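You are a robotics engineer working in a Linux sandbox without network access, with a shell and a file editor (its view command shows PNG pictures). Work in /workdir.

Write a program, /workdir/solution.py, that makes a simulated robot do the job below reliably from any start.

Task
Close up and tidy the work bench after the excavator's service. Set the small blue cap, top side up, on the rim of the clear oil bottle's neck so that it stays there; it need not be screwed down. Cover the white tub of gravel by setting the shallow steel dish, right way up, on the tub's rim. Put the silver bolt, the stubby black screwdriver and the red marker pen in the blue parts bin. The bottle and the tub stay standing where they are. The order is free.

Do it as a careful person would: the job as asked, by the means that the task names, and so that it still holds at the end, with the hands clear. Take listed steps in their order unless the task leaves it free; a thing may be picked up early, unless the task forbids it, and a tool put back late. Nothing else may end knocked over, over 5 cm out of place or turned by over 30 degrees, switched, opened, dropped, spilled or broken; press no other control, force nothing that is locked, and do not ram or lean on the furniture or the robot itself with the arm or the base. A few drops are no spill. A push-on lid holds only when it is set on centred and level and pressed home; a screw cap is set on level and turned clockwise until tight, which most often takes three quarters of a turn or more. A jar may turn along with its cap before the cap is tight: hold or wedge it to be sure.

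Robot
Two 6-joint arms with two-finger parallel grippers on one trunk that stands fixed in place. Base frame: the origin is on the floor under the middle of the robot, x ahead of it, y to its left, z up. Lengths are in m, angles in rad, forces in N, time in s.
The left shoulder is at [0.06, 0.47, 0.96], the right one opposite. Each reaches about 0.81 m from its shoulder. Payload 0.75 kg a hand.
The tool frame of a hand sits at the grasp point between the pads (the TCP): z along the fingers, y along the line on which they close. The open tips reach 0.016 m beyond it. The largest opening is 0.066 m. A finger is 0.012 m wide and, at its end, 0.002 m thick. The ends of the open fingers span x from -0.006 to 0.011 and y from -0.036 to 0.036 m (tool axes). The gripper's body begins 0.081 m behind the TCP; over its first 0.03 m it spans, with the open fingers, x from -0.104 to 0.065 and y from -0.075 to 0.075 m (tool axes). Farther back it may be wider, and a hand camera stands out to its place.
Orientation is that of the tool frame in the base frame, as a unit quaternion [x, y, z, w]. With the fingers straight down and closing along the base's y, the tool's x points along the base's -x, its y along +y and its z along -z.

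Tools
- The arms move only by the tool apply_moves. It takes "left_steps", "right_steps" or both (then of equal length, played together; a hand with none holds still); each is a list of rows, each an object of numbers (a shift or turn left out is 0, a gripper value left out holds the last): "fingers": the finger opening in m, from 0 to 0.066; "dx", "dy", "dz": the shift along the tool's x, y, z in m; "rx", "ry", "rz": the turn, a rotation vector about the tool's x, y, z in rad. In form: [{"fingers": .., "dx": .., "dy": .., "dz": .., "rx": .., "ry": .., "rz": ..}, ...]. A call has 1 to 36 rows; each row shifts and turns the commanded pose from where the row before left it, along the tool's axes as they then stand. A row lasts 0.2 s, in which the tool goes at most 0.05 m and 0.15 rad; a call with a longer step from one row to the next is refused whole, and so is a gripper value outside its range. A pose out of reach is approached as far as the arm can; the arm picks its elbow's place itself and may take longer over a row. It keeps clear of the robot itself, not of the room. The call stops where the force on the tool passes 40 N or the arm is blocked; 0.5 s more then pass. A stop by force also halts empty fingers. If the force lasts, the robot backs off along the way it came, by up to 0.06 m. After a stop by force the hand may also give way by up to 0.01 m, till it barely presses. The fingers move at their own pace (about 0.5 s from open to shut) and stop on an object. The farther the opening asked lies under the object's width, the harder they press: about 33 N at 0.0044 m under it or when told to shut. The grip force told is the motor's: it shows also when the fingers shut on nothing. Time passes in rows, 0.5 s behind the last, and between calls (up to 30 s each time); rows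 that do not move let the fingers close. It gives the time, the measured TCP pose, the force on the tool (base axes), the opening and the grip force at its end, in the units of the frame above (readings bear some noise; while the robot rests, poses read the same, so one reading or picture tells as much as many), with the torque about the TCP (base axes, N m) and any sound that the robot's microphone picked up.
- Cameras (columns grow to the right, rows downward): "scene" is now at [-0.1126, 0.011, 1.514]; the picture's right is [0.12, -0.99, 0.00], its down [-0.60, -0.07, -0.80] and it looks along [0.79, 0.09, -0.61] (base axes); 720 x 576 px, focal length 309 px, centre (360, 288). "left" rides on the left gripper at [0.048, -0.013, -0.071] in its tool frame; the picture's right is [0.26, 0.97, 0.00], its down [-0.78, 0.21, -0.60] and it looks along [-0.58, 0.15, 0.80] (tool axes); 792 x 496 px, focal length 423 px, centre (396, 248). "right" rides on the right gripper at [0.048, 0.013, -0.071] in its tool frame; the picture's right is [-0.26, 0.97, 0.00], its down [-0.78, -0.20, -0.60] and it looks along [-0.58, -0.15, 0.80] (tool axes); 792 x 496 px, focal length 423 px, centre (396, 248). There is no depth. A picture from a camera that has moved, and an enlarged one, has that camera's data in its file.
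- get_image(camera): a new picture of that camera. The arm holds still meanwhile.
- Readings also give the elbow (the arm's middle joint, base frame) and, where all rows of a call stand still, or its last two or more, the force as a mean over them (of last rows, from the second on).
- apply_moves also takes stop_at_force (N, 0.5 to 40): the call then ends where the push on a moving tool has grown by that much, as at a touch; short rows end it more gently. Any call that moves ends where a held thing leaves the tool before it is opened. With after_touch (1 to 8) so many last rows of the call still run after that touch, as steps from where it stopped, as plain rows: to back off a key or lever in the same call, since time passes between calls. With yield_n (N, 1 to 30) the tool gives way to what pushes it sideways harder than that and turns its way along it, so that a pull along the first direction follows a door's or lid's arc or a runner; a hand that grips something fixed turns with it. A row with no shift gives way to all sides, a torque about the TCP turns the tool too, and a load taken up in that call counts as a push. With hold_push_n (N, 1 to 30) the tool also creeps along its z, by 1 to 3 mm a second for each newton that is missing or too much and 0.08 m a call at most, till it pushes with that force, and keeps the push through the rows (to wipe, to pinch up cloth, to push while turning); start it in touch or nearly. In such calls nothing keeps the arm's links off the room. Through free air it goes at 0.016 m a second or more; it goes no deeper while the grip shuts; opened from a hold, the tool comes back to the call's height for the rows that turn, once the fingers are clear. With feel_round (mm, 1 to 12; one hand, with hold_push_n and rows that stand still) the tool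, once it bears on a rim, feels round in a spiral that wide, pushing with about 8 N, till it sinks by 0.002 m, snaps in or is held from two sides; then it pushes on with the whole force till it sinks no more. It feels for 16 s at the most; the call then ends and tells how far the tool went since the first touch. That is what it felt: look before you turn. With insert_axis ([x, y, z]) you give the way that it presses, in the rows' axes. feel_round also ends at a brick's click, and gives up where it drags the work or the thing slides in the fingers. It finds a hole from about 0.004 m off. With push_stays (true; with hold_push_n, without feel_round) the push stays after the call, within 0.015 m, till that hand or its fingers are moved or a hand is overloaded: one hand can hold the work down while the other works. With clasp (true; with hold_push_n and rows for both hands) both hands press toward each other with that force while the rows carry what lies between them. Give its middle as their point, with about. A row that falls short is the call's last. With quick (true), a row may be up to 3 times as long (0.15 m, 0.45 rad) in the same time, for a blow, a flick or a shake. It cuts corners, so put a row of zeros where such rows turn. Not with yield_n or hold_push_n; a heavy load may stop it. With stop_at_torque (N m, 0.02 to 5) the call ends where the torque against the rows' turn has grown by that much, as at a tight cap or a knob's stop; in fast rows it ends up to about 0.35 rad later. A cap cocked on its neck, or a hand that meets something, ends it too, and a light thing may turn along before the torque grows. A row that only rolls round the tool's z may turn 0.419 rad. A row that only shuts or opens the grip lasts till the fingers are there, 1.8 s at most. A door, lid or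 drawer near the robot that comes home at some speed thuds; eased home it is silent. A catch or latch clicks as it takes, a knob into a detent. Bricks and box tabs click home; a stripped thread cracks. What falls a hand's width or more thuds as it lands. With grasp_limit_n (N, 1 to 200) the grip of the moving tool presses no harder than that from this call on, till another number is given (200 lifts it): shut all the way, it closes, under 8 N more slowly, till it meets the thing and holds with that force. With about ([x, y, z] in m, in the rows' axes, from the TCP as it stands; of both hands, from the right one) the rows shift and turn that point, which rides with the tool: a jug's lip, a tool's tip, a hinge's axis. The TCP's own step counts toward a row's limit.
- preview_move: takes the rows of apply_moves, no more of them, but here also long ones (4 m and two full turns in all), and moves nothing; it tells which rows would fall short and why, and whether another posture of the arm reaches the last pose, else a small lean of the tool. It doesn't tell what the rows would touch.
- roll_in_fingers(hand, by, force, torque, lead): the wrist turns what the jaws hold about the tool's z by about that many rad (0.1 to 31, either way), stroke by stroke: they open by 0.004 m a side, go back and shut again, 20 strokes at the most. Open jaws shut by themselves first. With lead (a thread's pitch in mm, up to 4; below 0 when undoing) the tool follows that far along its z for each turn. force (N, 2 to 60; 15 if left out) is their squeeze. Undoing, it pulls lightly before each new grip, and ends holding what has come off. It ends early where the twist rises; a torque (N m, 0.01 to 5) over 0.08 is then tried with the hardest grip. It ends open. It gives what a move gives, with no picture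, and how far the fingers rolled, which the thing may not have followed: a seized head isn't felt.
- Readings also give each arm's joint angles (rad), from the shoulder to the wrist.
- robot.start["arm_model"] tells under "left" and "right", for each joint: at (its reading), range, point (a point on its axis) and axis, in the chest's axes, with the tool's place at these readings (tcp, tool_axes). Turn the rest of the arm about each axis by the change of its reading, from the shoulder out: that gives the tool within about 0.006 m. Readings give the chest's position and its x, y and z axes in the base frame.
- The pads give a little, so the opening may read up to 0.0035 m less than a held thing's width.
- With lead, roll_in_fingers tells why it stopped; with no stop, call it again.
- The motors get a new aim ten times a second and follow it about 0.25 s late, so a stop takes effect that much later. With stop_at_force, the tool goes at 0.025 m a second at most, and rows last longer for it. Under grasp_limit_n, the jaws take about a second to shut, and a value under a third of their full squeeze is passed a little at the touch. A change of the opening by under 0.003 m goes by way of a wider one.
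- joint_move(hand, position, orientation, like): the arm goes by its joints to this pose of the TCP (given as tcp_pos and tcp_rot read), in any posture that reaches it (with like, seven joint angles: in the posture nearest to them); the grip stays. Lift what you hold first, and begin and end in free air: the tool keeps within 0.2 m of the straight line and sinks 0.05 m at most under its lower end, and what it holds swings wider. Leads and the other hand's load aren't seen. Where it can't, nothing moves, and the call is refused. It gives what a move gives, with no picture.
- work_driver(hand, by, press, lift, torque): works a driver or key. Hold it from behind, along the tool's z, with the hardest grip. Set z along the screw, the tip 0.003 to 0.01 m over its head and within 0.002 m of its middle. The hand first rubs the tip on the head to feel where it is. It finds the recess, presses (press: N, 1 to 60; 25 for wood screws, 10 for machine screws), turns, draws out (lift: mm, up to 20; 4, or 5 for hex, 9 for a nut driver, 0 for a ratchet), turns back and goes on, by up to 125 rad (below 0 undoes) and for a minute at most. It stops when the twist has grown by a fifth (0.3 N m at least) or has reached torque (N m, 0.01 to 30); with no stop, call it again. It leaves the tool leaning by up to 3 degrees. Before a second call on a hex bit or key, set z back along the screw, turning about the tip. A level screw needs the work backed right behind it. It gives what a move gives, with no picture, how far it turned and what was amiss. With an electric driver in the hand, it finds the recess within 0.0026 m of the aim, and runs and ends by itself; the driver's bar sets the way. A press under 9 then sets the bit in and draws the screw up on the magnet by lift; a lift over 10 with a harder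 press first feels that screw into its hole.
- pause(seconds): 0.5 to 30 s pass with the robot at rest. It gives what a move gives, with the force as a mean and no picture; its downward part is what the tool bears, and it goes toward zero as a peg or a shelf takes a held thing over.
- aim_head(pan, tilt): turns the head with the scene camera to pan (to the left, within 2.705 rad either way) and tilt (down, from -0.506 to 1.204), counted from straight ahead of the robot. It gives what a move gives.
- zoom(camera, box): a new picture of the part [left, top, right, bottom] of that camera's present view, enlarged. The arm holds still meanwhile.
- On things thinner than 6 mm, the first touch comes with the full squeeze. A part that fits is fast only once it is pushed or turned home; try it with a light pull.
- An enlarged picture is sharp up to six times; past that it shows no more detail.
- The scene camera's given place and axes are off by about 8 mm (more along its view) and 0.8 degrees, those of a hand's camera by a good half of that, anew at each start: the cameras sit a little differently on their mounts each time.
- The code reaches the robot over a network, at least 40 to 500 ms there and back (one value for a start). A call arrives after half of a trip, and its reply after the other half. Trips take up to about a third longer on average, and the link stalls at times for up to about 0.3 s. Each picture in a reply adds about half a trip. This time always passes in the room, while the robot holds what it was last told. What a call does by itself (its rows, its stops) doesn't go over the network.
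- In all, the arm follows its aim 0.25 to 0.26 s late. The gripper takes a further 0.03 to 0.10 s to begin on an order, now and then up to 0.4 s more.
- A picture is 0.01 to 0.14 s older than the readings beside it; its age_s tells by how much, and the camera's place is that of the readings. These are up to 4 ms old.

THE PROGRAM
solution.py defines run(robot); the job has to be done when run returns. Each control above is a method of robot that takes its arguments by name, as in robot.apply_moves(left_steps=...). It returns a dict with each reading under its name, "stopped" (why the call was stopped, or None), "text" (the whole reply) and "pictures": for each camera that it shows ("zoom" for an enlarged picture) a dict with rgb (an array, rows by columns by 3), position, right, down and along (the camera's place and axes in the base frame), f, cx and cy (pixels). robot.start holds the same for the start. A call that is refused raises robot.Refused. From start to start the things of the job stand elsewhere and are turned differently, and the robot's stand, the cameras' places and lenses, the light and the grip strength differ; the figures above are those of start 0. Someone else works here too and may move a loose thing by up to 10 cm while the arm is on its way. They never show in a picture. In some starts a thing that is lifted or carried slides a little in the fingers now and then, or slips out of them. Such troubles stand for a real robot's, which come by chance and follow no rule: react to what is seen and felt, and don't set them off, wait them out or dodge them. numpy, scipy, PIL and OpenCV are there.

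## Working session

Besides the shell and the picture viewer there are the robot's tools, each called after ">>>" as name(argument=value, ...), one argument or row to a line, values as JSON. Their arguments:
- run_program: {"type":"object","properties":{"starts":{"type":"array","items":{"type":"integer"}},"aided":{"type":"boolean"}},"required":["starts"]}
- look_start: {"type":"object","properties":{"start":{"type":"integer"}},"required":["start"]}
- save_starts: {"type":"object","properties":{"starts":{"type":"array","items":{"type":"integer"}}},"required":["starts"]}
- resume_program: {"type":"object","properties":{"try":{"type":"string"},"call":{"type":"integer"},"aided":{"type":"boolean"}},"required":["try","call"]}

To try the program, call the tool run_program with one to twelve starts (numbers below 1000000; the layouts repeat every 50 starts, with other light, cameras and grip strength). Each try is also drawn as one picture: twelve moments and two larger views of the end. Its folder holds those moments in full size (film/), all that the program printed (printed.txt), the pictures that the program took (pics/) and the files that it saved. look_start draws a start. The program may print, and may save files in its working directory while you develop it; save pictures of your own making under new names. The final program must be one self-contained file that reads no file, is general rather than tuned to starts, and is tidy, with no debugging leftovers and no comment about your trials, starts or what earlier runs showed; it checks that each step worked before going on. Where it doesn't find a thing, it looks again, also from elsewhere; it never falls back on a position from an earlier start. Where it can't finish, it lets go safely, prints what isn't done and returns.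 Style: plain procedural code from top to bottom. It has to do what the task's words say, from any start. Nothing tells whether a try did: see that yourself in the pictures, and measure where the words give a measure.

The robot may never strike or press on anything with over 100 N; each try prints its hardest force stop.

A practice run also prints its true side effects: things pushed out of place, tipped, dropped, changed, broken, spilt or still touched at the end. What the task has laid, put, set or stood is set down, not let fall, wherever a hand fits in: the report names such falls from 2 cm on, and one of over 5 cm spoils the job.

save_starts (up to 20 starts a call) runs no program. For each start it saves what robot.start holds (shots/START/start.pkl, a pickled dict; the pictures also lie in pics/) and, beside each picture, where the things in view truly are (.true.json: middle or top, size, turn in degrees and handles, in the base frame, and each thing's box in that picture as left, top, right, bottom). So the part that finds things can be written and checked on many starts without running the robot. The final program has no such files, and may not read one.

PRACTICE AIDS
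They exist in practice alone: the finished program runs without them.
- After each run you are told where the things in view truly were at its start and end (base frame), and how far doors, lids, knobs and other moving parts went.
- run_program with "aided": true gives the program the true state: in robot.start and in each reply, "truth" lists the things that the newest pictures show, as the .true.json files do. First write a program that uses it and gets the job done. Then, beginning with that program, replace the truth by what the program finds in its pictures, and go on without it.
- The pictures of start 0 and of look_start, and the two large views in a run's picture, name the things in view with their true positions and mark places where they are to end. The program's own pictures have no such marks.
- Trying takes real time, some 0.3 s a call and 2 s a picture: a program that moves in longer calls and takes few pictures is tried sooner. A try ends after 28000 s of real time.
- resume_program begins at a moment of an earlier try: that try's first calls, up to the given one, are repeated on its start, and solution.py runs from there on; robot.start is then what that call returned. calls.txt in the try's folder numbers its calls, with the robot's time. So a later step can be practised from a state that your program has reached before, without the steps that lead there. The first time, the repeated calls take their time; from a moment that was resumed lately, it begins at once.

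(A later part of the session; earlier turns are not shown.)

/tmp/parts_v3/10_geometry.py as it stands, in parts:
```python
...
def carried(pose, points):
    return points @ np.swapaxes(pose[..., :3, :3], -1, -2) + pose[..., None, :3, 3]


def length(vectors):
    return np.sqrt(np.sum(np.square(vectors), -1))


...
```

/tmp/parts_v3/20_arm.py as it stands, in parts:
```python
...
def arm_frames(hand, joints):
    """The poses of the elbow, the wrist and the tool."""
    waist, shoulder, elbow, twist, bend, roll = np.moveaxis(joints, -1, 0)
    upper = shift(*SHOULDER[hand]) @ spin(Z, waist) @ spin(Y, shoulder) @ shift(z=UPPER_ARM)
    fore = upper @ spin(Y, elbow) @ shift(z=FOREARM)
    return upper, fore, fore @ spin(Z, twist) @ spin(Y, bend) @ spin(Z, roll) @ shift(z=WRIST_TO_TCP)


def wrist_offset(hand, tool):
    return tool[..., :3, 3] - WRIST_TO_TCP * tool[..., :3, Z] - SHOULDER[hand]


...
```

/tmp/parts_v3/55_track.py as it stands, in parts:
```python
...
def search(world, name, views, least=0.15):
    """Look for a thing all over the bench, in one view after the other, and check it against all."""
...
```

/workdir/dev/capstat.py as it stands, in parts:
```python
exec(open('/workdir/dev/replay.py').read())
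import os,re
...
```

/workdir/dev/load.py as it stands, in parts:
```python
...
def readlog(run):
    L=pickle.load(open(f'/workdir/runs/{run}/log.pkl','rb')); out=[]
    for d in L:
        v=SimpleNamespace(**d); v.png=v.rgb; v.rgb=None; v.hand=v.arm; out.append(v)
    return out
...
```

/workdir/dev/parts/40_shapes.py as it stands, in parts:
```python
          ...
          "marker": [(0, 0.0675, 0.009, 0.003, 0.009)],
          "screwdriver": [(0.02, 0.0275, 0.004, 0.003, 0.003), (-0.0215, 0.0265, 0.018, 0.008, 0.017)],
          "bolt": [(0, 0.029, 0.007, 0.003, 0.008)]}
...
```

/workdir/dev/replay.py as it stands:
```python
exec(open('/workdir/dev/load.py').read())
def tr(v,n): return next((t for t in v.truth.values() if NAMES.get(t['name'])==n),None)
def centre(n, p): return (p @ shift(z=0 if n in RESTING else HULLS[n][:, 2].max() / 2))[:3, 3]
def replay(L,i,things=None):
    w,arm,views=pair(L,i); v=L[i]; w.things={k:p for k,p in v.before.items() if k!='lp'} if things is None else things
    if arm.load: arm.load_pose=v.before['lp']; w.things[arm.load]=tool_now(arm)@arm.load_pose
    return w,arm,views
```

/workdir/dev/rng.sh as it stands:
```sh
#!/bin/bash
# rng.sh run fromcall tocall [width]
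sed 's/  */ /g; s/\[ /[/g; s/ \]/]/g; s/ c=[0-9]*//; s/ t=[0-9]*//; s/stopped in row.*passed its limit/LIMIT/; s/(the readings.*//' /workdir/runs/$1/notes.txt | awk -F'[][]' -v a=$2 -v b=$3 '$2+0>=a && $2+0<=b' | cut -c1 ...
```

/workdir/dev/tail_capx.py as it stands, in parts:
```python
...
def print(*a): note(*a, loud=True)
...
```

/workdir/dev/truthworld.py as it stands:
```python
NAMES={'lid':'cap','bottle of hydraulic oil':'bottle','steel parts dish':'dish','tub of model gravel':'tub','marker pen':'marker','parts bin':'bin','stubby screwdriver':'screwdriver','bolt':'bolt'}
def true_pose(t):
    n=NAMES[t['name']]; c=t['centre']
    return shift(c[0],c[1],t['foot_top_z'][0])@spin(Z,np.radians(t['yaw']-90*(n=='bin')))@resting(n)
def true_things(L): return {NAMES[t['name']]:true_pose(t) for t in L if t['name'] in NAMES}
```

```bash
cd /workdir/dev; cat > final.py <<'E'
exec(open('/workdir/dev/replay.py').read())
import os
# last true state of each thing, in the bin's frame
for run in [os.path.basename(p) for pat in sys.argv[1:] for p in sorted(glob.glob('/workdir/runs/'+pat))]:
    v=readlog(run)[-1]; B=np.linalg.inv(true_pose(tr(v,'bin'))); s=run
    for n in ('marker','screwdriver','bolt'):
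        p=carried(B,np.array([tr(v,n)['centre']]))[0]; s+=' %s%s'%(n[0],'ok' if abs(p[0])<.11 and abs(p[1])<.07 and p[2]<.03 else ' BAD %s'%p)
    for a,b in (('dish','tub'),('cap','bottle')):
        d=np.subtract(tr(v,a)['centre'],tr(v,b)['centre'])*1000; s+=' | %s %.0f z%.0f t%s'%(a,length(d[:2]),d[2],tr(v,a)['tilt'])
    print(s)
E
python final.py '025*' '026*'; ./rng.sh 026_start83 135 200 190| grep -v 'TEXT'; echo; ./rng.sh 026_start73 146 160 190 | grep -v TEXT; echo;  ./rng.sh 026_start77 130 146 190 | grep -v TEXT
```

```text
025_start50 mok sok bok | dish 1 z53 t0 | cap 0 z92 t0
025_start51 mok sok bok | dish 1 z53 t0 | cap 0 z92 t0
025_start55 mok sok bok | dish 1 z53 t0 | cap 0 z92 t0
025_start56 mok sok bok | dish 1 z53 t0 | cap 0 z92 t0
025_start57 mok sok bok | dish 1 z53 t0 | cap 0 z92 t0
025_start58 mok sok bok | dish 1 z53 t0 | cap 0 z92 t0
025_start60 mok sok bok | dish 4 z53 t0 | cap 0 z92 t0
025_start61 mok sok bok | dish 8 z53 t0 | cap 0 z92 t0
025_start62 mok sok bok | dish 2 z53 t0 | cap 0 z92 t0
025_start64 mok sok bok | dish 4 z53 t0 | cap 0 z92 t0
025_start65 mok sok bok | dish 5 z53 t0 | cap 0 z92 t0
025_start66 mok sok bok | dish 2 z53 t0 | cap 0 z92 t0
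026_start53 mok sok bok | dish 2 z53 t0 | cap 0 z92 t0
026_start68 mok sok bok | dish 1 z53 t0 | cap 0 z92 t0
026_start70 mok sok bok | dish 2 z53 t0 | cap 0 z92 t0
026_start72 mok sok bok | dish 6 z53 t0 | cap 0 z92 t0
026_start73 mok sok bok | dish 4 z53 t0 | cap 0 z92 t0
026_start74 mok sok bok | dish 2 z53 t0 | cap 0 z92 t0
026_start75 mok sok bok | dish 4 z53 t0 | cap 0 z92 t0
026_start76 mok sok bok | dish 1 z53 t0 | cap 0 z92 t0
026_start77 mok sok bok | dish 1 z53 t0 | cap 0 z92 t0
026_start81 mok sok bok | dish 2 z53 t0 | cap 0 z92 t0
026_start82 mok sok bok | dish 1 z53 t0 | cap 0 z92 t0
026_start83 mok sok bok | dish 5 z53 t0 | cap 0 z92 t0
[136] look 61 tcp [562. 27. 936.] gap 25.5 | dish 0.06/0.3 -0.01/0.3 moved 0.0mm 0d err [3.9 1.6 0.] z 921 tilt 0 
[137] settle [0.2 -0.2 -0.2]
[138] fingers 0.0 -> 4.8
[141] look 63 tcp [563. 31. 943.] gap 4.9 | tub 0.07/0.1 0.44/1.0 moved 0.0mm 0d err [6.4 2.1 -0.5] z 943 tilt 0 | dish 0.04/0.2 0.03/0.2 moved 3.9mm 5d err [2.9 2.6 1.1] z 925 tilt 5 
[144] look 65 tcp [516. -23. 1049.] gap 5.1 | tub 0.05/0.3 0.35/1.0 moved 1.2mm 0d err [5.2 2.1 -0.5] z 943 tilt 0 | dish 0.09/0.2 0.03/0.4 moved 5.1mm 4d err [3.1 2.5 0.3] z 1032 tilt 9 
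[145] settle [-1.9 2.2 1.]
[147] look 67 tcp [476. -84. 1024.] gap 5.2 | tub -0.00/0.0 0.17/0.4 moved 1.0mm 0d err [6.1 2.2 -0.5] z 943 tilt 0 | dish 0.11/0.2 0.04/0.5 moved 0.4mm 1d err [3.3 2.9 1.9] z 1010 tilt 1 
[148] settle [1.8 -0.1 -3.4]
[148] Setback: the left arm was stopped: LIMIT at 40 N 
[149] Setback: the left arm was stopped: LIMIT at 40 N 
[151] look 69 tcp [474. -82. 1011.] gap 4.6 | tub -0.02/0.1 0.13/0.3 moved 0.0mm 0d err [6.1 2.2 -0.5] z 943 tilt 0 | dish 0.08/0.2 0.06/0.5 moved 1.1mm 1d err [2.5 3.6 -0.1] z 998 tilt 2 
[153] settle [-4.9 3.3 5.3]
[153] Setback: the left arm was stopped: LIMIT at 40 N 
[154] Setback: the left arm was stopped: LIMIT at 40 N 
[156] look 71 tcp [478. -81. 1011.] gap 4.5 | dish 0.07/0.2 0.07/0.5 moved 2.3mm 3d err [3.5 2.6 1.3] z 997 tilt 1 
[159] look 73 tcp [534. 56. 1025.] gap 4.5 | dish 0.08/0.2 -0.00/0.2 moved 0.1mm 1d err [3.5 1.5 2.] z 1010 tilt 2 
[160] settle [0.7 -0.8 0.5]
[162] look 75 tcp [547. 53. 947.] gap 4.5 | dish 0.12/0.2 0.00/0.2 moved 0.0mm 0d err [3.6 1.5 1.4] z 932 tilt 2 
[163] settle [1.1 -1.2 -0.5]
[164] fingers 26.0 -> 25.6
[168] look 77 tcp [533. 45. 991.] gap 25.6 | dish 0.17/0.6 0.01/0.2 moved 1.5mm 0d err [3.7 1.7 0.] z 921 tilt 0 
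[168] PLAN dish left tub g0 cost 3.13 worst 1.03 lean 47.00
[169] fingers 26.0 -> 25.6
[171] settle [0.8 -1.2 -0.9]
[173] look 79 tcp [540. 45. 962.] gap 25.6 | dish 0.10/0.4 -0.01/0.2 moved 0.0mm 0d err [3.7 1.7 0.] z 921 tilt 0 
[173] settle [0.9 -0.9 -1.]
[176] look 81 tcp [546. 49. 936.] gap 25.6 | dish 0.07/0.3 0.01/0.3 moved 0.0mm 0d err [3.7 1.7 0.] z 921 tilt 0 
[177] settle [-0. -0. -0.7]
[178] fingers 0.0 -> 5.0
[181] look 83 tcp [546. 52. 944.] gap 4.9 | tub 0.01/0.1 0.47/1.0 moved 0.0mm 0d err [6.3 1.6 -0.5] z 943 tilt 0 | dish 0.06/0.2 -0.02/0.3 moved 1.5mm 3d err [3.5 2.8 0.5] z 929 tilt 2 
[184] look 85 tcp [508. -15. 1046.] gap 4.4 | tub -0.01/0.3 0.36/0.9 moved 1.2mm 0d err [5.1 1.5 -0.5] z 943 tilt 0 | dish 0.12/0.2 0.01/0.3 moved 9.4mm 6d err [3.2 3.4 1.9] z 1025 tilt 4 
[185] settle [-0.8 1.9 1.1]
[187] look 87 tcp [474. -85. 1027.] gap 4.4 | tub 0.00/0.0 0.19/0.4 moved 1.6mm 0d err [6.7 1.4 -0.5] z 943 tilt 0 | dish 0.11/0.2 0.05/0.5 moved 0.0mm 0d err [3.1 3.2 1.6] z 1011 tilt 2 
[188] settle [1.2 1.2 -2.5]
[188] Setback: the left arm was stopped: LIMIT at 40 N 
[191] look 89 tcp [466. -68. 1037.] gap 4.4 | tub -0.00/0.0 0.20/0.5 moved 0.0mm 0d err [6.7 1.4 -0.5] z 943 tilt 0 | dish -0.09/0.3 0.10/0.5 moved 2.3mm 2d err [2.4 3.9 -1.1] z 1031 tilt 11
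[192] settle [1. -0.2 -1.6]
[194] look 91 tcp [476. -83. 1031.] gap 4.5 | tub 0.00/0.0 0.19/0.5 moved 0.0mm 0d err [6.7 1.4 -0.5] z 943 tilt 0 | dish 0.09/0.2 0.05/0.5 moved 4.0mm 4d err [3.2 2.6 -1.4] z 1017 tilt 2 
[195] settle [0.4 -1.7 -0.7]
[196] fingers 26.0 -> 26.6
[200] look 93 tcp [449. -62. 1079.] gap 26.6 | dish 0.09/0.6 0.18/0.6 moved 3.7mm 0d err [5.4 1.5 0.] z 996 tilt 0 
[200] PLAN cap right bottle g0 cost 0.06 worst 0.25 lean 24.00

[146] look 65 tcp [562. 167. 946.] gap 5.1 | tub 0.00/0.0 0.47/1.0 moved 0.0mm 0d err [-0.2 4.6 -0.5] z 943 tilt 0 | dish 0.11/0.4 0.07/0.4 moved 1.8mm 1d err [-1.6 5.8 0.] z 933 tilt 1 
[149] look 67 tcp [554. 80. 1031.] gap 5.2 | tub 0.00/0.0 0.41/0.9 moved 1.3mm 0d err [1.1 4.7 -0.5] z 943 tilt 0 | dish 0.06/0.4 0.21/0.6 moved 0.0mm 0d err [-0.5 5. 0.3] z 1020 tilt 2 
[150] settle [-0.4 0.7 1.2]
[152] look 69 tcp [553. -5. 1025.] gap 5.2 | tub -0.01/0.1 0.21/0.6 moved 0.0mm 0d err [1.1 4.7 -0.5] z 943 tilt 0 | dish 0.07/0.4 0.22/0.7 moved 0.2mm 0d err [-0.6 4.6 -0.2] z 1013 tilt 0 
[153] settle [0.6 2.2 0.3]
[153] Setback: the left arm was stopped: LIMIT at 40 N 
[156] look 71 tcp [546. 10. 1031.] gap 5.0 | tub -0.00/0.0 0.19/0.6 moved 0.0mm 0d err [2.1 3.7 -0.5] z 943 tilt 0 | dish 0.04/0.4 0.17/0.8 moved 1.9mm 2d err [-1.9 4.4 -1.9] z 1027 tilt 10 
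[158] settle [1.7 1.2 -2.8]
[160] look 73 tcp [553. -4. 1029.] gap 5.0 | tub -0.00/0.0 0.24/0.6 moved 0.9mm 0d err [2.6 4.5 -0.5] z 943 tilt 0 | dish 0.07/0.3 0.24/0.8 moved 2.3mm 3d err [-0.5 4.6 0.5] z 1017 tilt 3 

[131] fingers 26.0 -> 25.8
[135] look 57 tcp [515. 31. 1019.] gap 25.8 | dish 0.24/0.6 0.30/0.6 moved 0.4mm 0d err [-3.4 -0.2 0.] z 921 tilt 0 
[138] settle [-2.8 -2.3 4.1]
[138] Setback: the right arm was stopped: LIMIT at 40 N 
[139] fingers 26.0 -> 25.8
[140] PLAN dish left bench g0 cost 2.46 worst 0.36 lean 31.00
[142] fingers 26.0 -> 26.6
[145] look 59 tcp [537. 59. 1035.] gap 26.6 | dish 0.01/0.3 0.30/0.7 moved 0.8mm 0d err [-3.5 -1. 0.] z 921 tilt 0 
```

```bash
cd /workdir/dev; cat > /tmp/a.py <<'E'
exec(open('/workdir/dev/replay.py').read())
import os,re
out=[]
for run in [os.path.basename(p) for pat in ('025*','026*') for p in sorted(glob.glob('/workdir/runs/'+pat))]:
    L=readlog(run); N=open(f'/workdir/runs/{run}/notes.txt').read().split('\n')
    for k,l in enumerate(N):
        m=re.search(r' look (\d+)',l)
        if not m: continue
        v=L[int(m[1])]; a=SimpleNamespace(hand=v.hand,**v.arms[v.hand]); T=arm_frames(a.hand,a.joints)[2]; r=length(wrist_offset(a.hand,T))
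        j=k+1
        while j<len(N) and ' look ' not in N[j]: j+=1
        stop=any('passed its limit' in x for x in N[k:j])
        if r>0.572 or stop: out.append((r,'%s %s %s reach %.3f elbow %.2f sh %.2f bend %.2f z %.0f %s'%(run[4:],v.tag,a.load,r,a.joints[2],a.joints[1],a.joints[4],T[2,3]*1000,'STOP' if stop else '')))
for r,s in sorted(out): print(s)
E
python /tmp/a.py | awk '{ if ($NF=="STOP" || $5>0.5795) print; else n++ } END {print n" more without a stop in 0.572-0.579"}'
```

```text
start77 dish None reach 0.544 elbow 0.91 sh 0.79 bend 0.49 z 1026 STOP
start55 dish None reach 0.580 elbow 0.59 sh 1.05 bend 0.77 z 941 
start51 bin bolt reach 0.580 elbow 0.59 sh 0.98 bend 1.18 z 946 
start76 bin bolt reach 0.580 elbow 0.59 sh 1.01 bend 1.00 z 947 
start83 bin bolt reach 0.580 elbow 0.58 sh 0.99 bend 1.23 z 941 
start55 dish None reach 0.580 elbow 0.58 sh 1.03 bend 0.80 z 960 
start72 bottle cap reach 0.582 elbow 0.56 sh 0.74 bend 1.27 z 1102 
start61 screwdriver None reach 0.583 elbow 0.56 sh 1.09 bend 1.26 z 934 
start82 bolt None reach 0.583 elbow 0.55 sh 1.00 bend 1.25 z 947 
start55 tub dish reach 0.584 elbow 0.54 sh 1.06 bend 0.82 z 952 
start61 tub dish reach 0.584 elbow 0.54 sh 1.06 bend 0.92 z 946 STOP
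start82 dish None reach 0.584 elbow 0.54 sh 1.08 bend 0.82 z 937 
start65 bin bolt reach 0.584 elbow 0.53 sh 1.02 bend 1.12 z 946 
start72 bottle cap reach 0.586 elbow 0.52 sh 0.75 bend 1.30 z 1111 
start53 bolt None reach 0.586 elbow 0.52 sh 1.01 bend 1.30 z 946 
start53 bolt None reach 0.586 elbow 0.51 sh 1.05 bend 1.25 z 927 
start82 dish None reach 0.587 elbow 0.51 sh 1.06 bend 0.88 z 957 
start82 dish dish reach 0.587 elbow 0.50 sh 1.08 bend 0.86 z 947 
start82 bolt None reach 0.587 elbow 0.50 sh 1.06 bend 1.24 z 925 
start73 tub dish reach 0.587 elbow 0.50 sh 0.96 bend 0.92 z 1032 
start61 bin screwdriver reach 0.587 elbow 0.50 sh 1.08 bend 1.30 z 958 
start56 tub dish reach 0.590 elbow 0.47 sh 0.95 bend 1.11 z 1028 STOP
start83 tub dish reach 0.590 elbow 0.46 sh 0.98 bend 0.95 z 1034 
start82 bin bolt reach 0.590 elbow 0.45 sh 1.05 bend 1.29 z 948 
start83 tub dish reach 0.591 elbow 0.44 sh 1.01 bend 0.99 z 1014 STOP
start83 tub dish reach 0.593 elbow 0.42 sh 1.00 bend 0.99 z 1030 STOP
start56 tub dish reach 0.593 elbow 0.42 sh 0.98 bend 1.13 z 1025 STOP
start83 dish dish reach 0.593 elbow 0.41 sh 1.03 bend 1.01 z 1014 
start61 screwdriver None reach 0.594 elbow 0.39 sh 1.13 bend 1.36 z 957 
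start53 bin bolt reach 0.594 elbow 0.39 sh 1.08 bend 1.35 z 946 
start73 tub dish reach 0.594 elbow 0.39 sh 1.02 bend 1.01 z 1028 STOP
start83 tub dish reach 0.599 elbow 0.31 sh 1.06 bend 1.08 z 1027 STOP
23 more without a stop in 0.572-0.579
```

```bash
cd /workdir/dev; ./rng.sh 026_start76 158 225 200| grep -v 'TEXT\|settle'; echo; ./rng.sh 026_start53 100 140 200 | grep -v 'TEXT\|settle'; echo;  ./rng.sh 026_start75 218 232 200 | grep -v TEXT; python capstat.py '025*' '026*' | grep -v '^02' | sed 's/tilt.*->/->/' | cut -c1-100
```

```text
[159] look 65 tcp [427. -143. 1046.] gap 26.2 | dish 0.24/0.4 0.19/0.7 moved 0.9mm 0d err [-1.2 3.8 0.] z 921 tilt 0 
[163] look 67 tcp [427. -142. 960.] gap 26.2 | dish 0.19/0.2 -0.00/0.4 moved 0.0mm 0d err [-1.2 3.8 0.] z 921 tilt 0 
[166] look 69 tcp [435. -143. 939.] gap 26.2 | dish 0.16/0.2 -0.02/0.4 moved 0.0mm 0d err [-1.2 3.8 0.] z 921 tilt 0 
[168] fingers 0.0 -> 2.3
[171] look 71 tcp [436. -142. 953.] gap 2.3 | tub 0.00/0.0 0.33/1.0 moved 1.7mm 0d err [0.2 3.4 -0.5] z 943 tilt 0 | dish 0.13/0.2 -0.03/0.2 moved 4.0mm 4d err [-1.8 5.4 0.3] z 937 tilt 2 
[172] Setback: the right arm was stopped: stopped in row 9 (right hand): the held thing left the tool; the commanded pose is now the measured one.
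[173] fingers 26.0 -> 25.7
[201] stock set() {'marker': True, 'screwdriver': True, 'bolt': True, 'dish': False, 'cap': False}
[201] PLAN dish right tub g0 cost 0.00 worst 0.00 lean 20.00
[202] fingers 26.0 -> 25.7
[205] look 81 tcp [403. -149. 1049.] gap 25.7 | dish 0.26/0.4 0.32/0.7 moved 0.9mm 0d err [-0.9 4.3 0.] z 921 tilt 0 
[209] look 83 tcp [403. -146. 959.] gap 25.7 | dish 0.20/0.2 0.06/0.4 moved 0.0mm 0d err [-0.9 4.3 0.] z 921 tilt 0 
[213] look 85 tcp [413. -147. 940.] gap 25.7 | dish 0.16/0.2 0.05/0.3 moved 0.0mm 0d err [-0.9 4.3 0.] z 921 tilt 0 
[215] fingers 0.0 -> 2.4
[218] look 87 tcp [413. -149. 952.] gap 2.4 | tub 0.00/0.0 0.32/1.0 moved 0.0mm 0d err [0.2 3.4 -0.5] z 943 tilt 0 | dish 0.14/0.2 0.00/0.1 moved 0.6mm 2d err [-1.8 2.4 0.3] z 937 tilt 2 
[222] look 89 tcp [402. -303. 1112.] gap 2.6 | tub 0.04/0.2 0.23/0.9 moved 0.0mm 0d err [0.2 3.4 -0.5] z 943 tilt 0 | dish 0.15/0.2 0.18/0.9 moved 6.0mm 4d err [-1.2 3.6 0.1] z 1087 tilt 6 
[225] look 91 tcp [405. -299. 1036.] gap 2.6 | tub 0.06/0.1 0.24/0.6 moved 0.7mm 0d err [0.7 2.9 -0.5] z 943 tilt 0 | dish 0.17/0.2 0.14/0.9 moved 0.6mm 0d err [0.2 3.2 -0.3] z 1017 tilt 1 

[101] look 41 tcp [433. 268. 989.] gap 44.7 | screwdriver 0.25/0.7 0.31/0.9 moved 2.0mm 3d err [4. -5. -2.] z 920 tilt 22 
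[101] PLAN bolt left bin g0 cost 1.04 worst 0.70 lean 13.00
[102] fingers 19.5 -> 19.8
[105] look 43 tcp [308. -30. 1040.] gap 19.8 | bolt 0.12/0.7 0.23/1.0 moved 0.5mm 1d err [0.9 -4.1 -1.7] z 909 tilt 0 
[110] look 45 tcp [311. -29. 947.] gap 19.8 | bolt 0.18/0.3 0.15/0.8 moved 74.1mm 21d err [4.3 -3.4 -1.7] z 909 tilt 0 
[110] Setback: the bolt has to be gripped in another way.
[111] fingers 19.5 -> 19.8
[112] PLAN bolt left bin g0 cost 2.40 worst 0.98 lean 24.00
[113] fingers 19.5 -> 19.8
[116] look 47 tcp [322. -90. 948.] gap 19.8 | bolt 0.25/0.8 0.05/0.4 moved 4.5mm 1d err [-0.1 -4.2 -1.7] z 909 tilt 0 
[119] look 49 tcp [324. -100. 930.] gap 19.8 | bolt 0.21/1.0 0.03/0.0 moved 0.0mm 0d err [-0.1 -4.2 -1.7] z 909 tilt 0 
[124] fingers 0.0 -> 0.1
[124] Setback: the bolt is not in the fingers.
[125] fingers 19.5 -> 19.0
[126] PLAN bolt left bin g0 cost 2.29 worst 0.95 lean 22.00
[127] fingers 19.5 -> 19.0
[130] look 51 tcp [321. -91. 949.] gap 19.0 | bolt 0.17/0.6 0.05/0.3 moved 10.4mm 1d err [-1.1 -2.2 -0.7] z 908 tilt 60 
[133] look 53 tcp [325. -99. 948.] gap 19.0 | bolt 0.25/0.7 0.04/0.4 moved 0.0mm 0d err [-1.1 -2.2 -0.7] z 908 tilt 60 
[136] look 55 tcp [328. -109. 929.] gap 19.0 | bolt 0.21/0.9 0.06/0.1 moved 0.7mm 2d err [-0.5 -2.5 -0.7] z 908 tilt 60 

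[219] look 97 tcp [471. -249. 1109.] gap 32.4 | bottle 0.12/0.2 0.24/0.8 moved 0.9mm 0d err [2.8 8.4 0.] z 994 tilt 0 | cap 0.25/0.7 0.15/0.3 moved 0.0mm 0d err [3.5 7.5 0.6] z 1098 tilt 3 
[224] settle [0.1 -1.3 -0.8]
[225] fingers 50.0 -> 49.4
[229] look 99 tcp [471. -248. 1156.] gap 49.4 | cap 0.35/1.0 0.28/1.0 moved 5.3mm 22d err [2.9 8.1 0.7] z 1090 tilt 23 
[229] Setback: the cap did not stay where it was put.
[230] fingers 50.0 -> 49.4
[230] PLAN cap right bottle g0 cost 0.05 worst 0.22 lean 30.00
[231] fingers 50.0 -> 49.4
[232] settle [0.4 1.6 -2.9]
  89 est err [ 0.5  0.1  0.1] res [-0.6 -0.0  0.1] => off 1.1 [-1.1 -0.2] -> 0 
  85 est err [ 0.1 -0.2  0.1] res [ 0.3  0.5  0.3] => off 0.8 [ 0.3  0.7] -> 0 
  95 est err [-1.1  0.3 -0.6] res [ 0.1 -0.9 -0.2] => off 1.7 [ 1.2 -1.1] -> 0 
 107 est err [ 0.2 -0.4  1.0] res [ 0.2 -0.1  0.2] => off 0.3 [-0.1  0.3] -> 0 
  83 est err [ 0.3 -0.0  0.5] res [-0.2  0.3  0.7] => off 0.5 [-0.4  0.3] -> 0 
  87 est err [ 0.9  0.3 -0.3] res [-0.2 -0.1 -0.6] => off 1.1 [-1.1 -0.4] -> 0 
  83 est err [-0.0 -0.0  0.5] res [-0.1  0.3 -0.1] => off 0.3 [-0.1  0.3] -> 0 
 127 est err [ 0.2 -0.0  0.9] res [-0.6  0.1  0.2] => off 0.8 [-0.8  0.1] -> 0 
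  83 est err [ 0.8  0.1  0.6] res [ 0.5 -0.4  0.6] => off 0.5 [-0.3 -0.5] -> 0 
  83 est err [ 0.1 -1.0  1.4] res [-0.1 -0.3  0.5] => off 0.7 [-0.2  0.6] -> 0 
  83 est err [ 0.4  0.1  0.5] res [-0.7  0.2  0.3] => off 1.1 [-1.1  0.1] -> 0 
  99 est err [-0.5 -0.7  0.4] res [ 0.0  0.0 -0.1] => off 0.9 [ 0.6  0.7] -> 0 
  91 est err [-0.6  0.1  1.0] res [ 0.1  0.2  0.5] => off 0.7 [ 0.7  0.1] -> 0 
  85 est err [ 0.8  0.7 -0.5] res [ 0.8 -0.1  0.1] => off 0.8 [ 0.1 -0.8] -> 0 
  87 est err [ 1.9  0.9  0.9] res [ 0.5 -0.1  0.3] => off 1.8 [-1.5 -1.1] -> 0 
  85 est err [ 1.0 -0.1 -0.8] res [ 0.1  0.6  0.4] => off 1.1 [-0.9  0.7] -> 0 
  89 est err [ 0.1  0.8 -0.0] res [ 0.3 -0.4 -0.2] => off 1.3 [ 0.3 -1.3] -> 0 
  87 est err [ 1.0 -0.2 -0.2] res [-0.3  0.2  0.4] => off 1.3 [-1.2  0.3] -> 0 
  97 est err [ 0.7 -0.9  0.6] res [-0.4  1.3  0.8] => off 2.4 [-1.1  2.2] -> 23 [-1.0  3.0]
 109 est err [ 0.6 -0.2  0.2] res [ 0.3  0.1  1.0] => off 0.4 [-0.3  0.3] -> 0 
 107 est err [-0.4 -0.3  1.2] res [ 0.2  0.1  0.5] => off 0.7 [ 0.6  0.4] -> 0 
  99 est err [ 0.3 -0.2 -0.6] res [ 0.0 -0.2  0.4] => off 0.3 [-0.3 -0.0] -> 0 
  83 est err [ 0.1 -0.5  0.4] res [-0.1 -0.3 -0.1] => off 0.3 [-0.3  0.2] -> 0 
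  99 est err [ 0.7  0.2 -0.4] res [ 0.6  0.2 -0.0] => off 0.1 [-0.1  0.0] -> 0 
 107 est err [-0.3 -0.5  0.8] res [-0.4  0.4  2.2] => off 0.9 [-0.1  0.9] -> 0 
```

```bash
cd /workdir; ls; ls dev dev/parts; wc -l dev/parts/*; cat dev/build.sh
```

```text
dev
pics
runs
shots
solution.py
start0
dev:
aligned.pkl
anchor.py
anchor2.py
ba.pkl
ba.py
ba2.pkl
binview.py
build.sh
cache1.py
capstat.py
chk0.py
collect.py
edit.py
errmodel.py
final.py
find1.py
find2.py
fit1.py
fit2.py
fit3.py
fit4.py
fit5.py
geo.py
handgrid.py
kin.py
lag.py
layouts.py
load.py
loadtest.py
loc1.py
look1.py
ortho1.py
ov.py
parts
plantest.py
probe_state.pkl
profiles.py
reg.py
replay.py
rng.sh
routetest.py
sheet.py
show.sh
stress.py
survey_design.py
tail_capx.py
tail_lag.py
tail_log.py
tail_probe.py
tail_survey.py
tail_truth.py
tips0.py
truthworld.py

dev/parts:
00_head.py
10_geometry.py
20_arm.py
30_calib.py
40_shapes.py
50_see.py
55_track.py
60_plan.py
70_move.py
80_job.py
   24 dev/parts/00_head.py
   79 dev/parts/10_geometry.py
  146 dev/parts/20_arm.py
  188 dev/parts/30_calib.py
  128 dev/parts/40_shapes.py
  289 dev/parts/50_see.py
  121 dev/parts/55_track.py
  175 dev/parts/60_plan.py
  109 dev/parts/70_move.py
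  194 dev/parts/80_job.py
 1453 total
#!/bin/bash
# usage: build.sh [tail]
cd /workdir/dev
if [ -n "$1" ]; then cat parts/*.py truthworld.py tail_$1.py > ../solution.py; else cat parts/*.py > ../solution.py; fi
python -m py_compile ../solution.py && wc -l ../solution.py; rm -rf ../__pycache__
```

```bash
cd /workdir/dev/parts; cat 00_head.py 10_geometry.py 20_arm.py
```

```text
"""Close up and tidy the work bench: cap on the bottle, dish on the tub, small things in the bin.

Poses are 4 x 4 matrices in the base frame; most helpers also take whole arrays of them.
"""
from itertools import product
from types import SimpleNamespace

import cv2
import numpy as np
from scipy import ndimage
from scipy.optimize import least_squares
from scipy.spatial import ConvexHull
from scipy.spatial.transform import Rotation

X, Y, Z = 0, 1, 2
HANDS = ("left", "right")
BENCH = 0.9
BENCH_SPAN = ((0.15, 0.85), (-0.75, 0.75))


class Setback(Exception):
    """A step did not go as planned; the text says how."""


# ---------------------------------------------------------------- geometry

def shift(x=0.0, y=0.0, z=0.0):
    offset = np.stack(np.broadcast_arrays(x, y, z), -1)
    pose = np.tile(np.eye(4), offset.shape[:-1] + (1, 1))
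    pose[..., :3, 3] = offset
    return pose


def spin(axis, angle):
    i, j = (axis + 1) % 3, (axis + 2) % 3
    pose = np.tile(np.eye(4), np.shape(angle) + (1, 1))
    pose[..., i, i] = pose[..., j, j] = np.cos(angle)
    pose[..., j, i] = np.sin(angle)
    pose[..., i, j] = -np.sin(angle)
    return pose


def make_pose(position, rotation):
    pose = shift(*np.moveaxis(np.asarray(position, float), -1, 0))
    pose[..., :3, :3] = rotation.as_matrix()
    return pose


def nudge(step):
    """The pose that shifts by step[:3] and turns by the rotation vector step[3:]."""
    step = np.asarray(step, float)
    return make_pose(step[..., :3], Rotation.from_rotvec(step[..., 3:]))


def step_between(start, end):
    """The inverse of nudge: what leads from one pose to the other, in the first one's axes."""
    change = np.linalg.inv(start) @ end
    return np.concatenate([change[..., :3, 3], Rotation.from_matrix(change[..., :3, :3]).as_rotvec()], -1)


def carried(pose, points):
    return points @ np.swapaxes(pose[..., :3, :3], -1, -2) + pose[..., None, :3, 3]


def length(vectors):
    return np.sqrt(np.sum(np.square(vectors), -1))


def lattice(*axes):
    return np.stack(np.meshgrid(*axes, indexing="ij"), -1)


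def project(view, points):
    local = (points - view.pose[:3, 3]) @ view.pose[:3, :3]
    return view.centre + view.f * local[..., :2] / np.maximum(local[..., 2:], 1e-4)


def sight(view, pixels):
    """The directions of pixels in the camera's own axes."""
    slope = (pixels - view.centre) / view.f
    return np.concatenate([slope, np.ones_like(slope[..., :1])], -1)


def meet_level(camera, directions, height):
    """Where lines of sight from a camera pose meet the level plane at this height."""
    origin = camera[..., None, :3, 3]
    along = carried(camera, directions) - origin
    return origin + along * (height - origin[..., 2:]) / np.minimum(along[..., 2:], -1e-3)


def sample(image, pixels):
    """An image's values at a list or a table of pixels; zero outside it."""
    pixels = np.clip(pixels, -9, 9999).astype(np.float32)
    if pixels.ndim == 2:
        return ndimage.map_coordinates(image, pixels.T[::-1], order=1)
    return cv2.remap(image, pixels[..., 0], pixels[..., 1], cv2.INTER_LINEAR)


def in_frame(view, pixels, margin=2):
    size = np.array(view.rgb.shape[1::-1])
    return np.all((pixels > margin) & (pixels < size - 1 - margin), -1)


# ---------------------------------------------------------------- the arms

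SHOULDER = {"left": (0.06, 0.47, 0.96), "right": (0.06, -0.47, 0.96)}
UPPER_ARM, FOREARM, WRIST_TO_TCP = 0.30585, 0.300, 0.1997
JOINT_LOW = np.array([-1.6, -1.2, 0.0, -2.0, 0.3, -2.92])
JOINT_HIGH = np.array([1.6, 1.36, 2.6, 2.0, 2.1, 2.92])
LEAST_BEND = 0.32
DOWN = spin(Y, np.pi)
FULL_GAP = 0.066
JOINT_SAG = np.array([0, 0.01, 0.005, 0, 0, 0])


def arm_frames(hand, joints):
    """The poses of the elbow, the wrist and the tool."""
    waist, shoulder, elbow, twist, bend, roll = np.moveaxis(joints, -1, 0)
    upper = shift(*SHOULDER[hand]) @ spin(Z, waist) @ spin(Y, shoulder) @ shift(z=UPPER_ARM)
    fore = upper @ spin(Y, elbow) @ shift(z=FOREARM)
    return upper, fore, fore @ spin(Z, twist) @ spin(Y, bend) @ spin(Z, roll) @ shift(z=WRIST_TO_TCP)


def wrist_offset(hand, tool):
    return tool[..., :3, 3] - WRIST_TO_TCP * tool[..., :3, Z] - SHOULDER[hand]


def arm_joints(hand, tool, least_bend=0.0):
    """The joint angles, elbow up, that bring the tool to this pose or as near as they can."""
    wrist = wrist_offset(hand, tool)
    cosine = (length(wrist) ** 2 - UPPER_ARM ** 2 - FOREARM ** 2) / (2 * UPPER_ARM * FOREARM)
    elbow = np.arccos(np.clip(cosine, -1, np.cos(least_bend)))
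    shoulder = (np.arctan2(length(wrist[..., :2]), wrist[..., Z])
                - np.arctan2(FOREARM * np.sin(elbow), UPPER_ARM + FOREARM * np.cos(elbow)))
    waist = np.arctan2(wrist[..., Y], wrist[..., X])
    rest = spin(Y, -shoulder - elbow) @ spin(Z, -waist) @ tool
    return np.stack([waist, shoulder, elbow, np.arctan2(rest[..., 1, 2], rest[..., 0, 2]),
                     np.arccos(np.clip(rest[..., 2, 2], -1, 1)),
                     np.arctan2(rest[..., 2, 1], -rest[..., 2, 0])], -1)


def true_tool(arm, joints):
    """Where the tool really is at these joint readings, by the arm's calibrated errors."""
    return shift(*arm.error[6:9]) @ arm_frames(arm.hand, joints + arm.error[:6])[2]


def joints_for(arm, tool):
    """The joint readings at which the tool really is at this pose. The elbow is never stretched out."""
    return arm_joints(arm.hand, shift(*-arm.error[6:9]) @ tool, LEAST_BEND) - arm.error[:6]


def tool_now(arm):
    return true_tool(arm, arm.joints)


def read_tool(reply, hand):
    return make_pose(reply[hand + "_tcp_pos"], Rotation.from_quat(reply[hand + "_tcp_rot"]))


def new_arm(hand, start):
    tool = read_tool(start, hand)
    joints = arm_joints(hand, tool)
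    return SimpleNamespace(hand=hand, joints=joints, command=joints, reading=tool,
                           reading_error=np.zeros(6), reading_checks=0.3 * np.eye(6, 7),
                           gap=start[hand + "_finger_gap"], error=np.zeros(15), sightings=[],
                           mount=np.linalg.inv(tool) @ new_view(start["pictures"][hand]).pose,
                           bench=None, load=None, load_pose=None)


def play(world, arm, rows):
    """Send rows to one arm and take in the readings."""
    try:
        reply = world.robot.apply_moves(**{arm.hand + "_steps": rows})
    except world.robot.Refused as refusal:
        raise Setback(f"a move of the {arm.hand} arm was refused: {refusal}") from refusal
    arm.reading = read_tool(reply, arm.hand)
    arm.joints = arm_joints(arm.hand, shift(*arm.reading_error[:3]) @ arm.reading @ shift(*arm.reading_error[3:]))
    arm.gap = reply[arm.hand + "_finger_gap"]
    if reply["stopped"]:
        arm.command = arm.joints
        raise Setback(f"the {arm.hand} arm was stopped: {reply['stopped']}")


def slack(joints):
    """How far friction lets each joint trail its command; at the shoulder this grows with the reach."""
    reach = UPPER_ARM * np.sin(joints[1]) + FOREARM * np.sin(joints[1] + joints[2])
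    return np.array([2, 2 + 34 * reach, 6, 2, 2, 2]) / 1000


def rows_along(hand, commands, speed):
    """Evenly paced rows for apply_moves that lead through these joint commands."""
    tools = arm_frames(hand, commands)[2]
    steps = step_between(tools[:-1], tools[1:])
    sizes = [length(steps[:, :3]), 0.35 * length(steps[:, 3:]), 0.3 * length(np.diff(commands, axis=0))]
    travel = np.r_[0, np.cumsum(np.max(sizes, 0) + 1e-9)]
    count = int(travel[-1] / (0.2 * speed)) + 1
    shares = np.ones(count) if count < 4 else np.r_[0.3, 0.7, np.ones(count - 2), 0.7, 0.3]
    marks = np.r_[0, np.cumsum(shares)] * travel[-1] / count
    tools = arm_frames(hand, np.stack([np.interp(marks, travel, column) for column in commands.T], -1))[2]
    return [dict(zip(("dx", "dy", "dz", "rx", "ry", "rz"), step))
            for step in step_between(tools[:-1], tools[1:]).tolist()]


def follow(world, arm, path, speed):
    """Move through these joint readings, leading each joint by its slack in its way of turning."""
    commands, heading = [arm.command], np.zeros(6)
    turned_at = farthest = arm.joints
    for joints in path:
        turning = (np.abs(joints - farthest) > 0.001) & (np.sign(joints - farthest) != heading)
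        heading = np.where(turning, np.sign(joints - farthest), heading)
        turned_at = np.where(turning, farthest, turned_at)
        farthest = np.where((joints - farthest) * heading > 0, joints, farthest)
        commands.append(np.where(heading == 0, arm.command, joints - JOINT_SAG + heading * slack(joints)))
    rows = rows_along(arm.hand, np.array(commands), speed)
    for first in range(0, len(rows), 36):
        play(world, arm, rows[first:first + 36])
    # Moves are relative, so the command that the robot really holds is inferred from the readings.
    lead, limit = commands[-1] + JOINT_SAG - arm.joints, slack(arm.joints)
    sliding = (arm.joints - turned_at) * heading > 0.003
    lead = np.where(sliding, 0.25 * lead + 0.75 * heading * limit, np.clip(lead, -limit, limit))
    arm.command = arm.joints - JOINT_SAG + lead


def straight(arm, start, end):
    """The joint readings along a straight line between two tool poses."""
    step = step_between(start, end)
    count = int(max(length(step[:3]) / 0.006, length(step[3:]) / 0.04)) + 1
    return joints_for(arm, start @ nudge(np.linspace(0, 1, count + 1)[1:, None] * step))


def move_straight(world, arm, tool, speed=0.05):
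    follow(world, arm, straight(arm, tool_now(arm), tool), speed)


def settle(world, arm, tool, within):
    """Bring the tool to a pose close by and correct it until the readings agree, but never force it."""
    corrected = 0.0
    for attempt in range(6):
        miss = step_between(tool_now(arm), tool)
        if corrected > 0.008 or (length(miss[:3]) < within * (1 + attempt / 8) and length(miss[3:]) < 0.03):
            return
        corrected += length(miss[:3]) * (attempt > 0)
        move_straight(world, arm, tool)


def set_fingers(world, arm, gap):
    play(world, arm, [{"fingers": float(gap)}])
```

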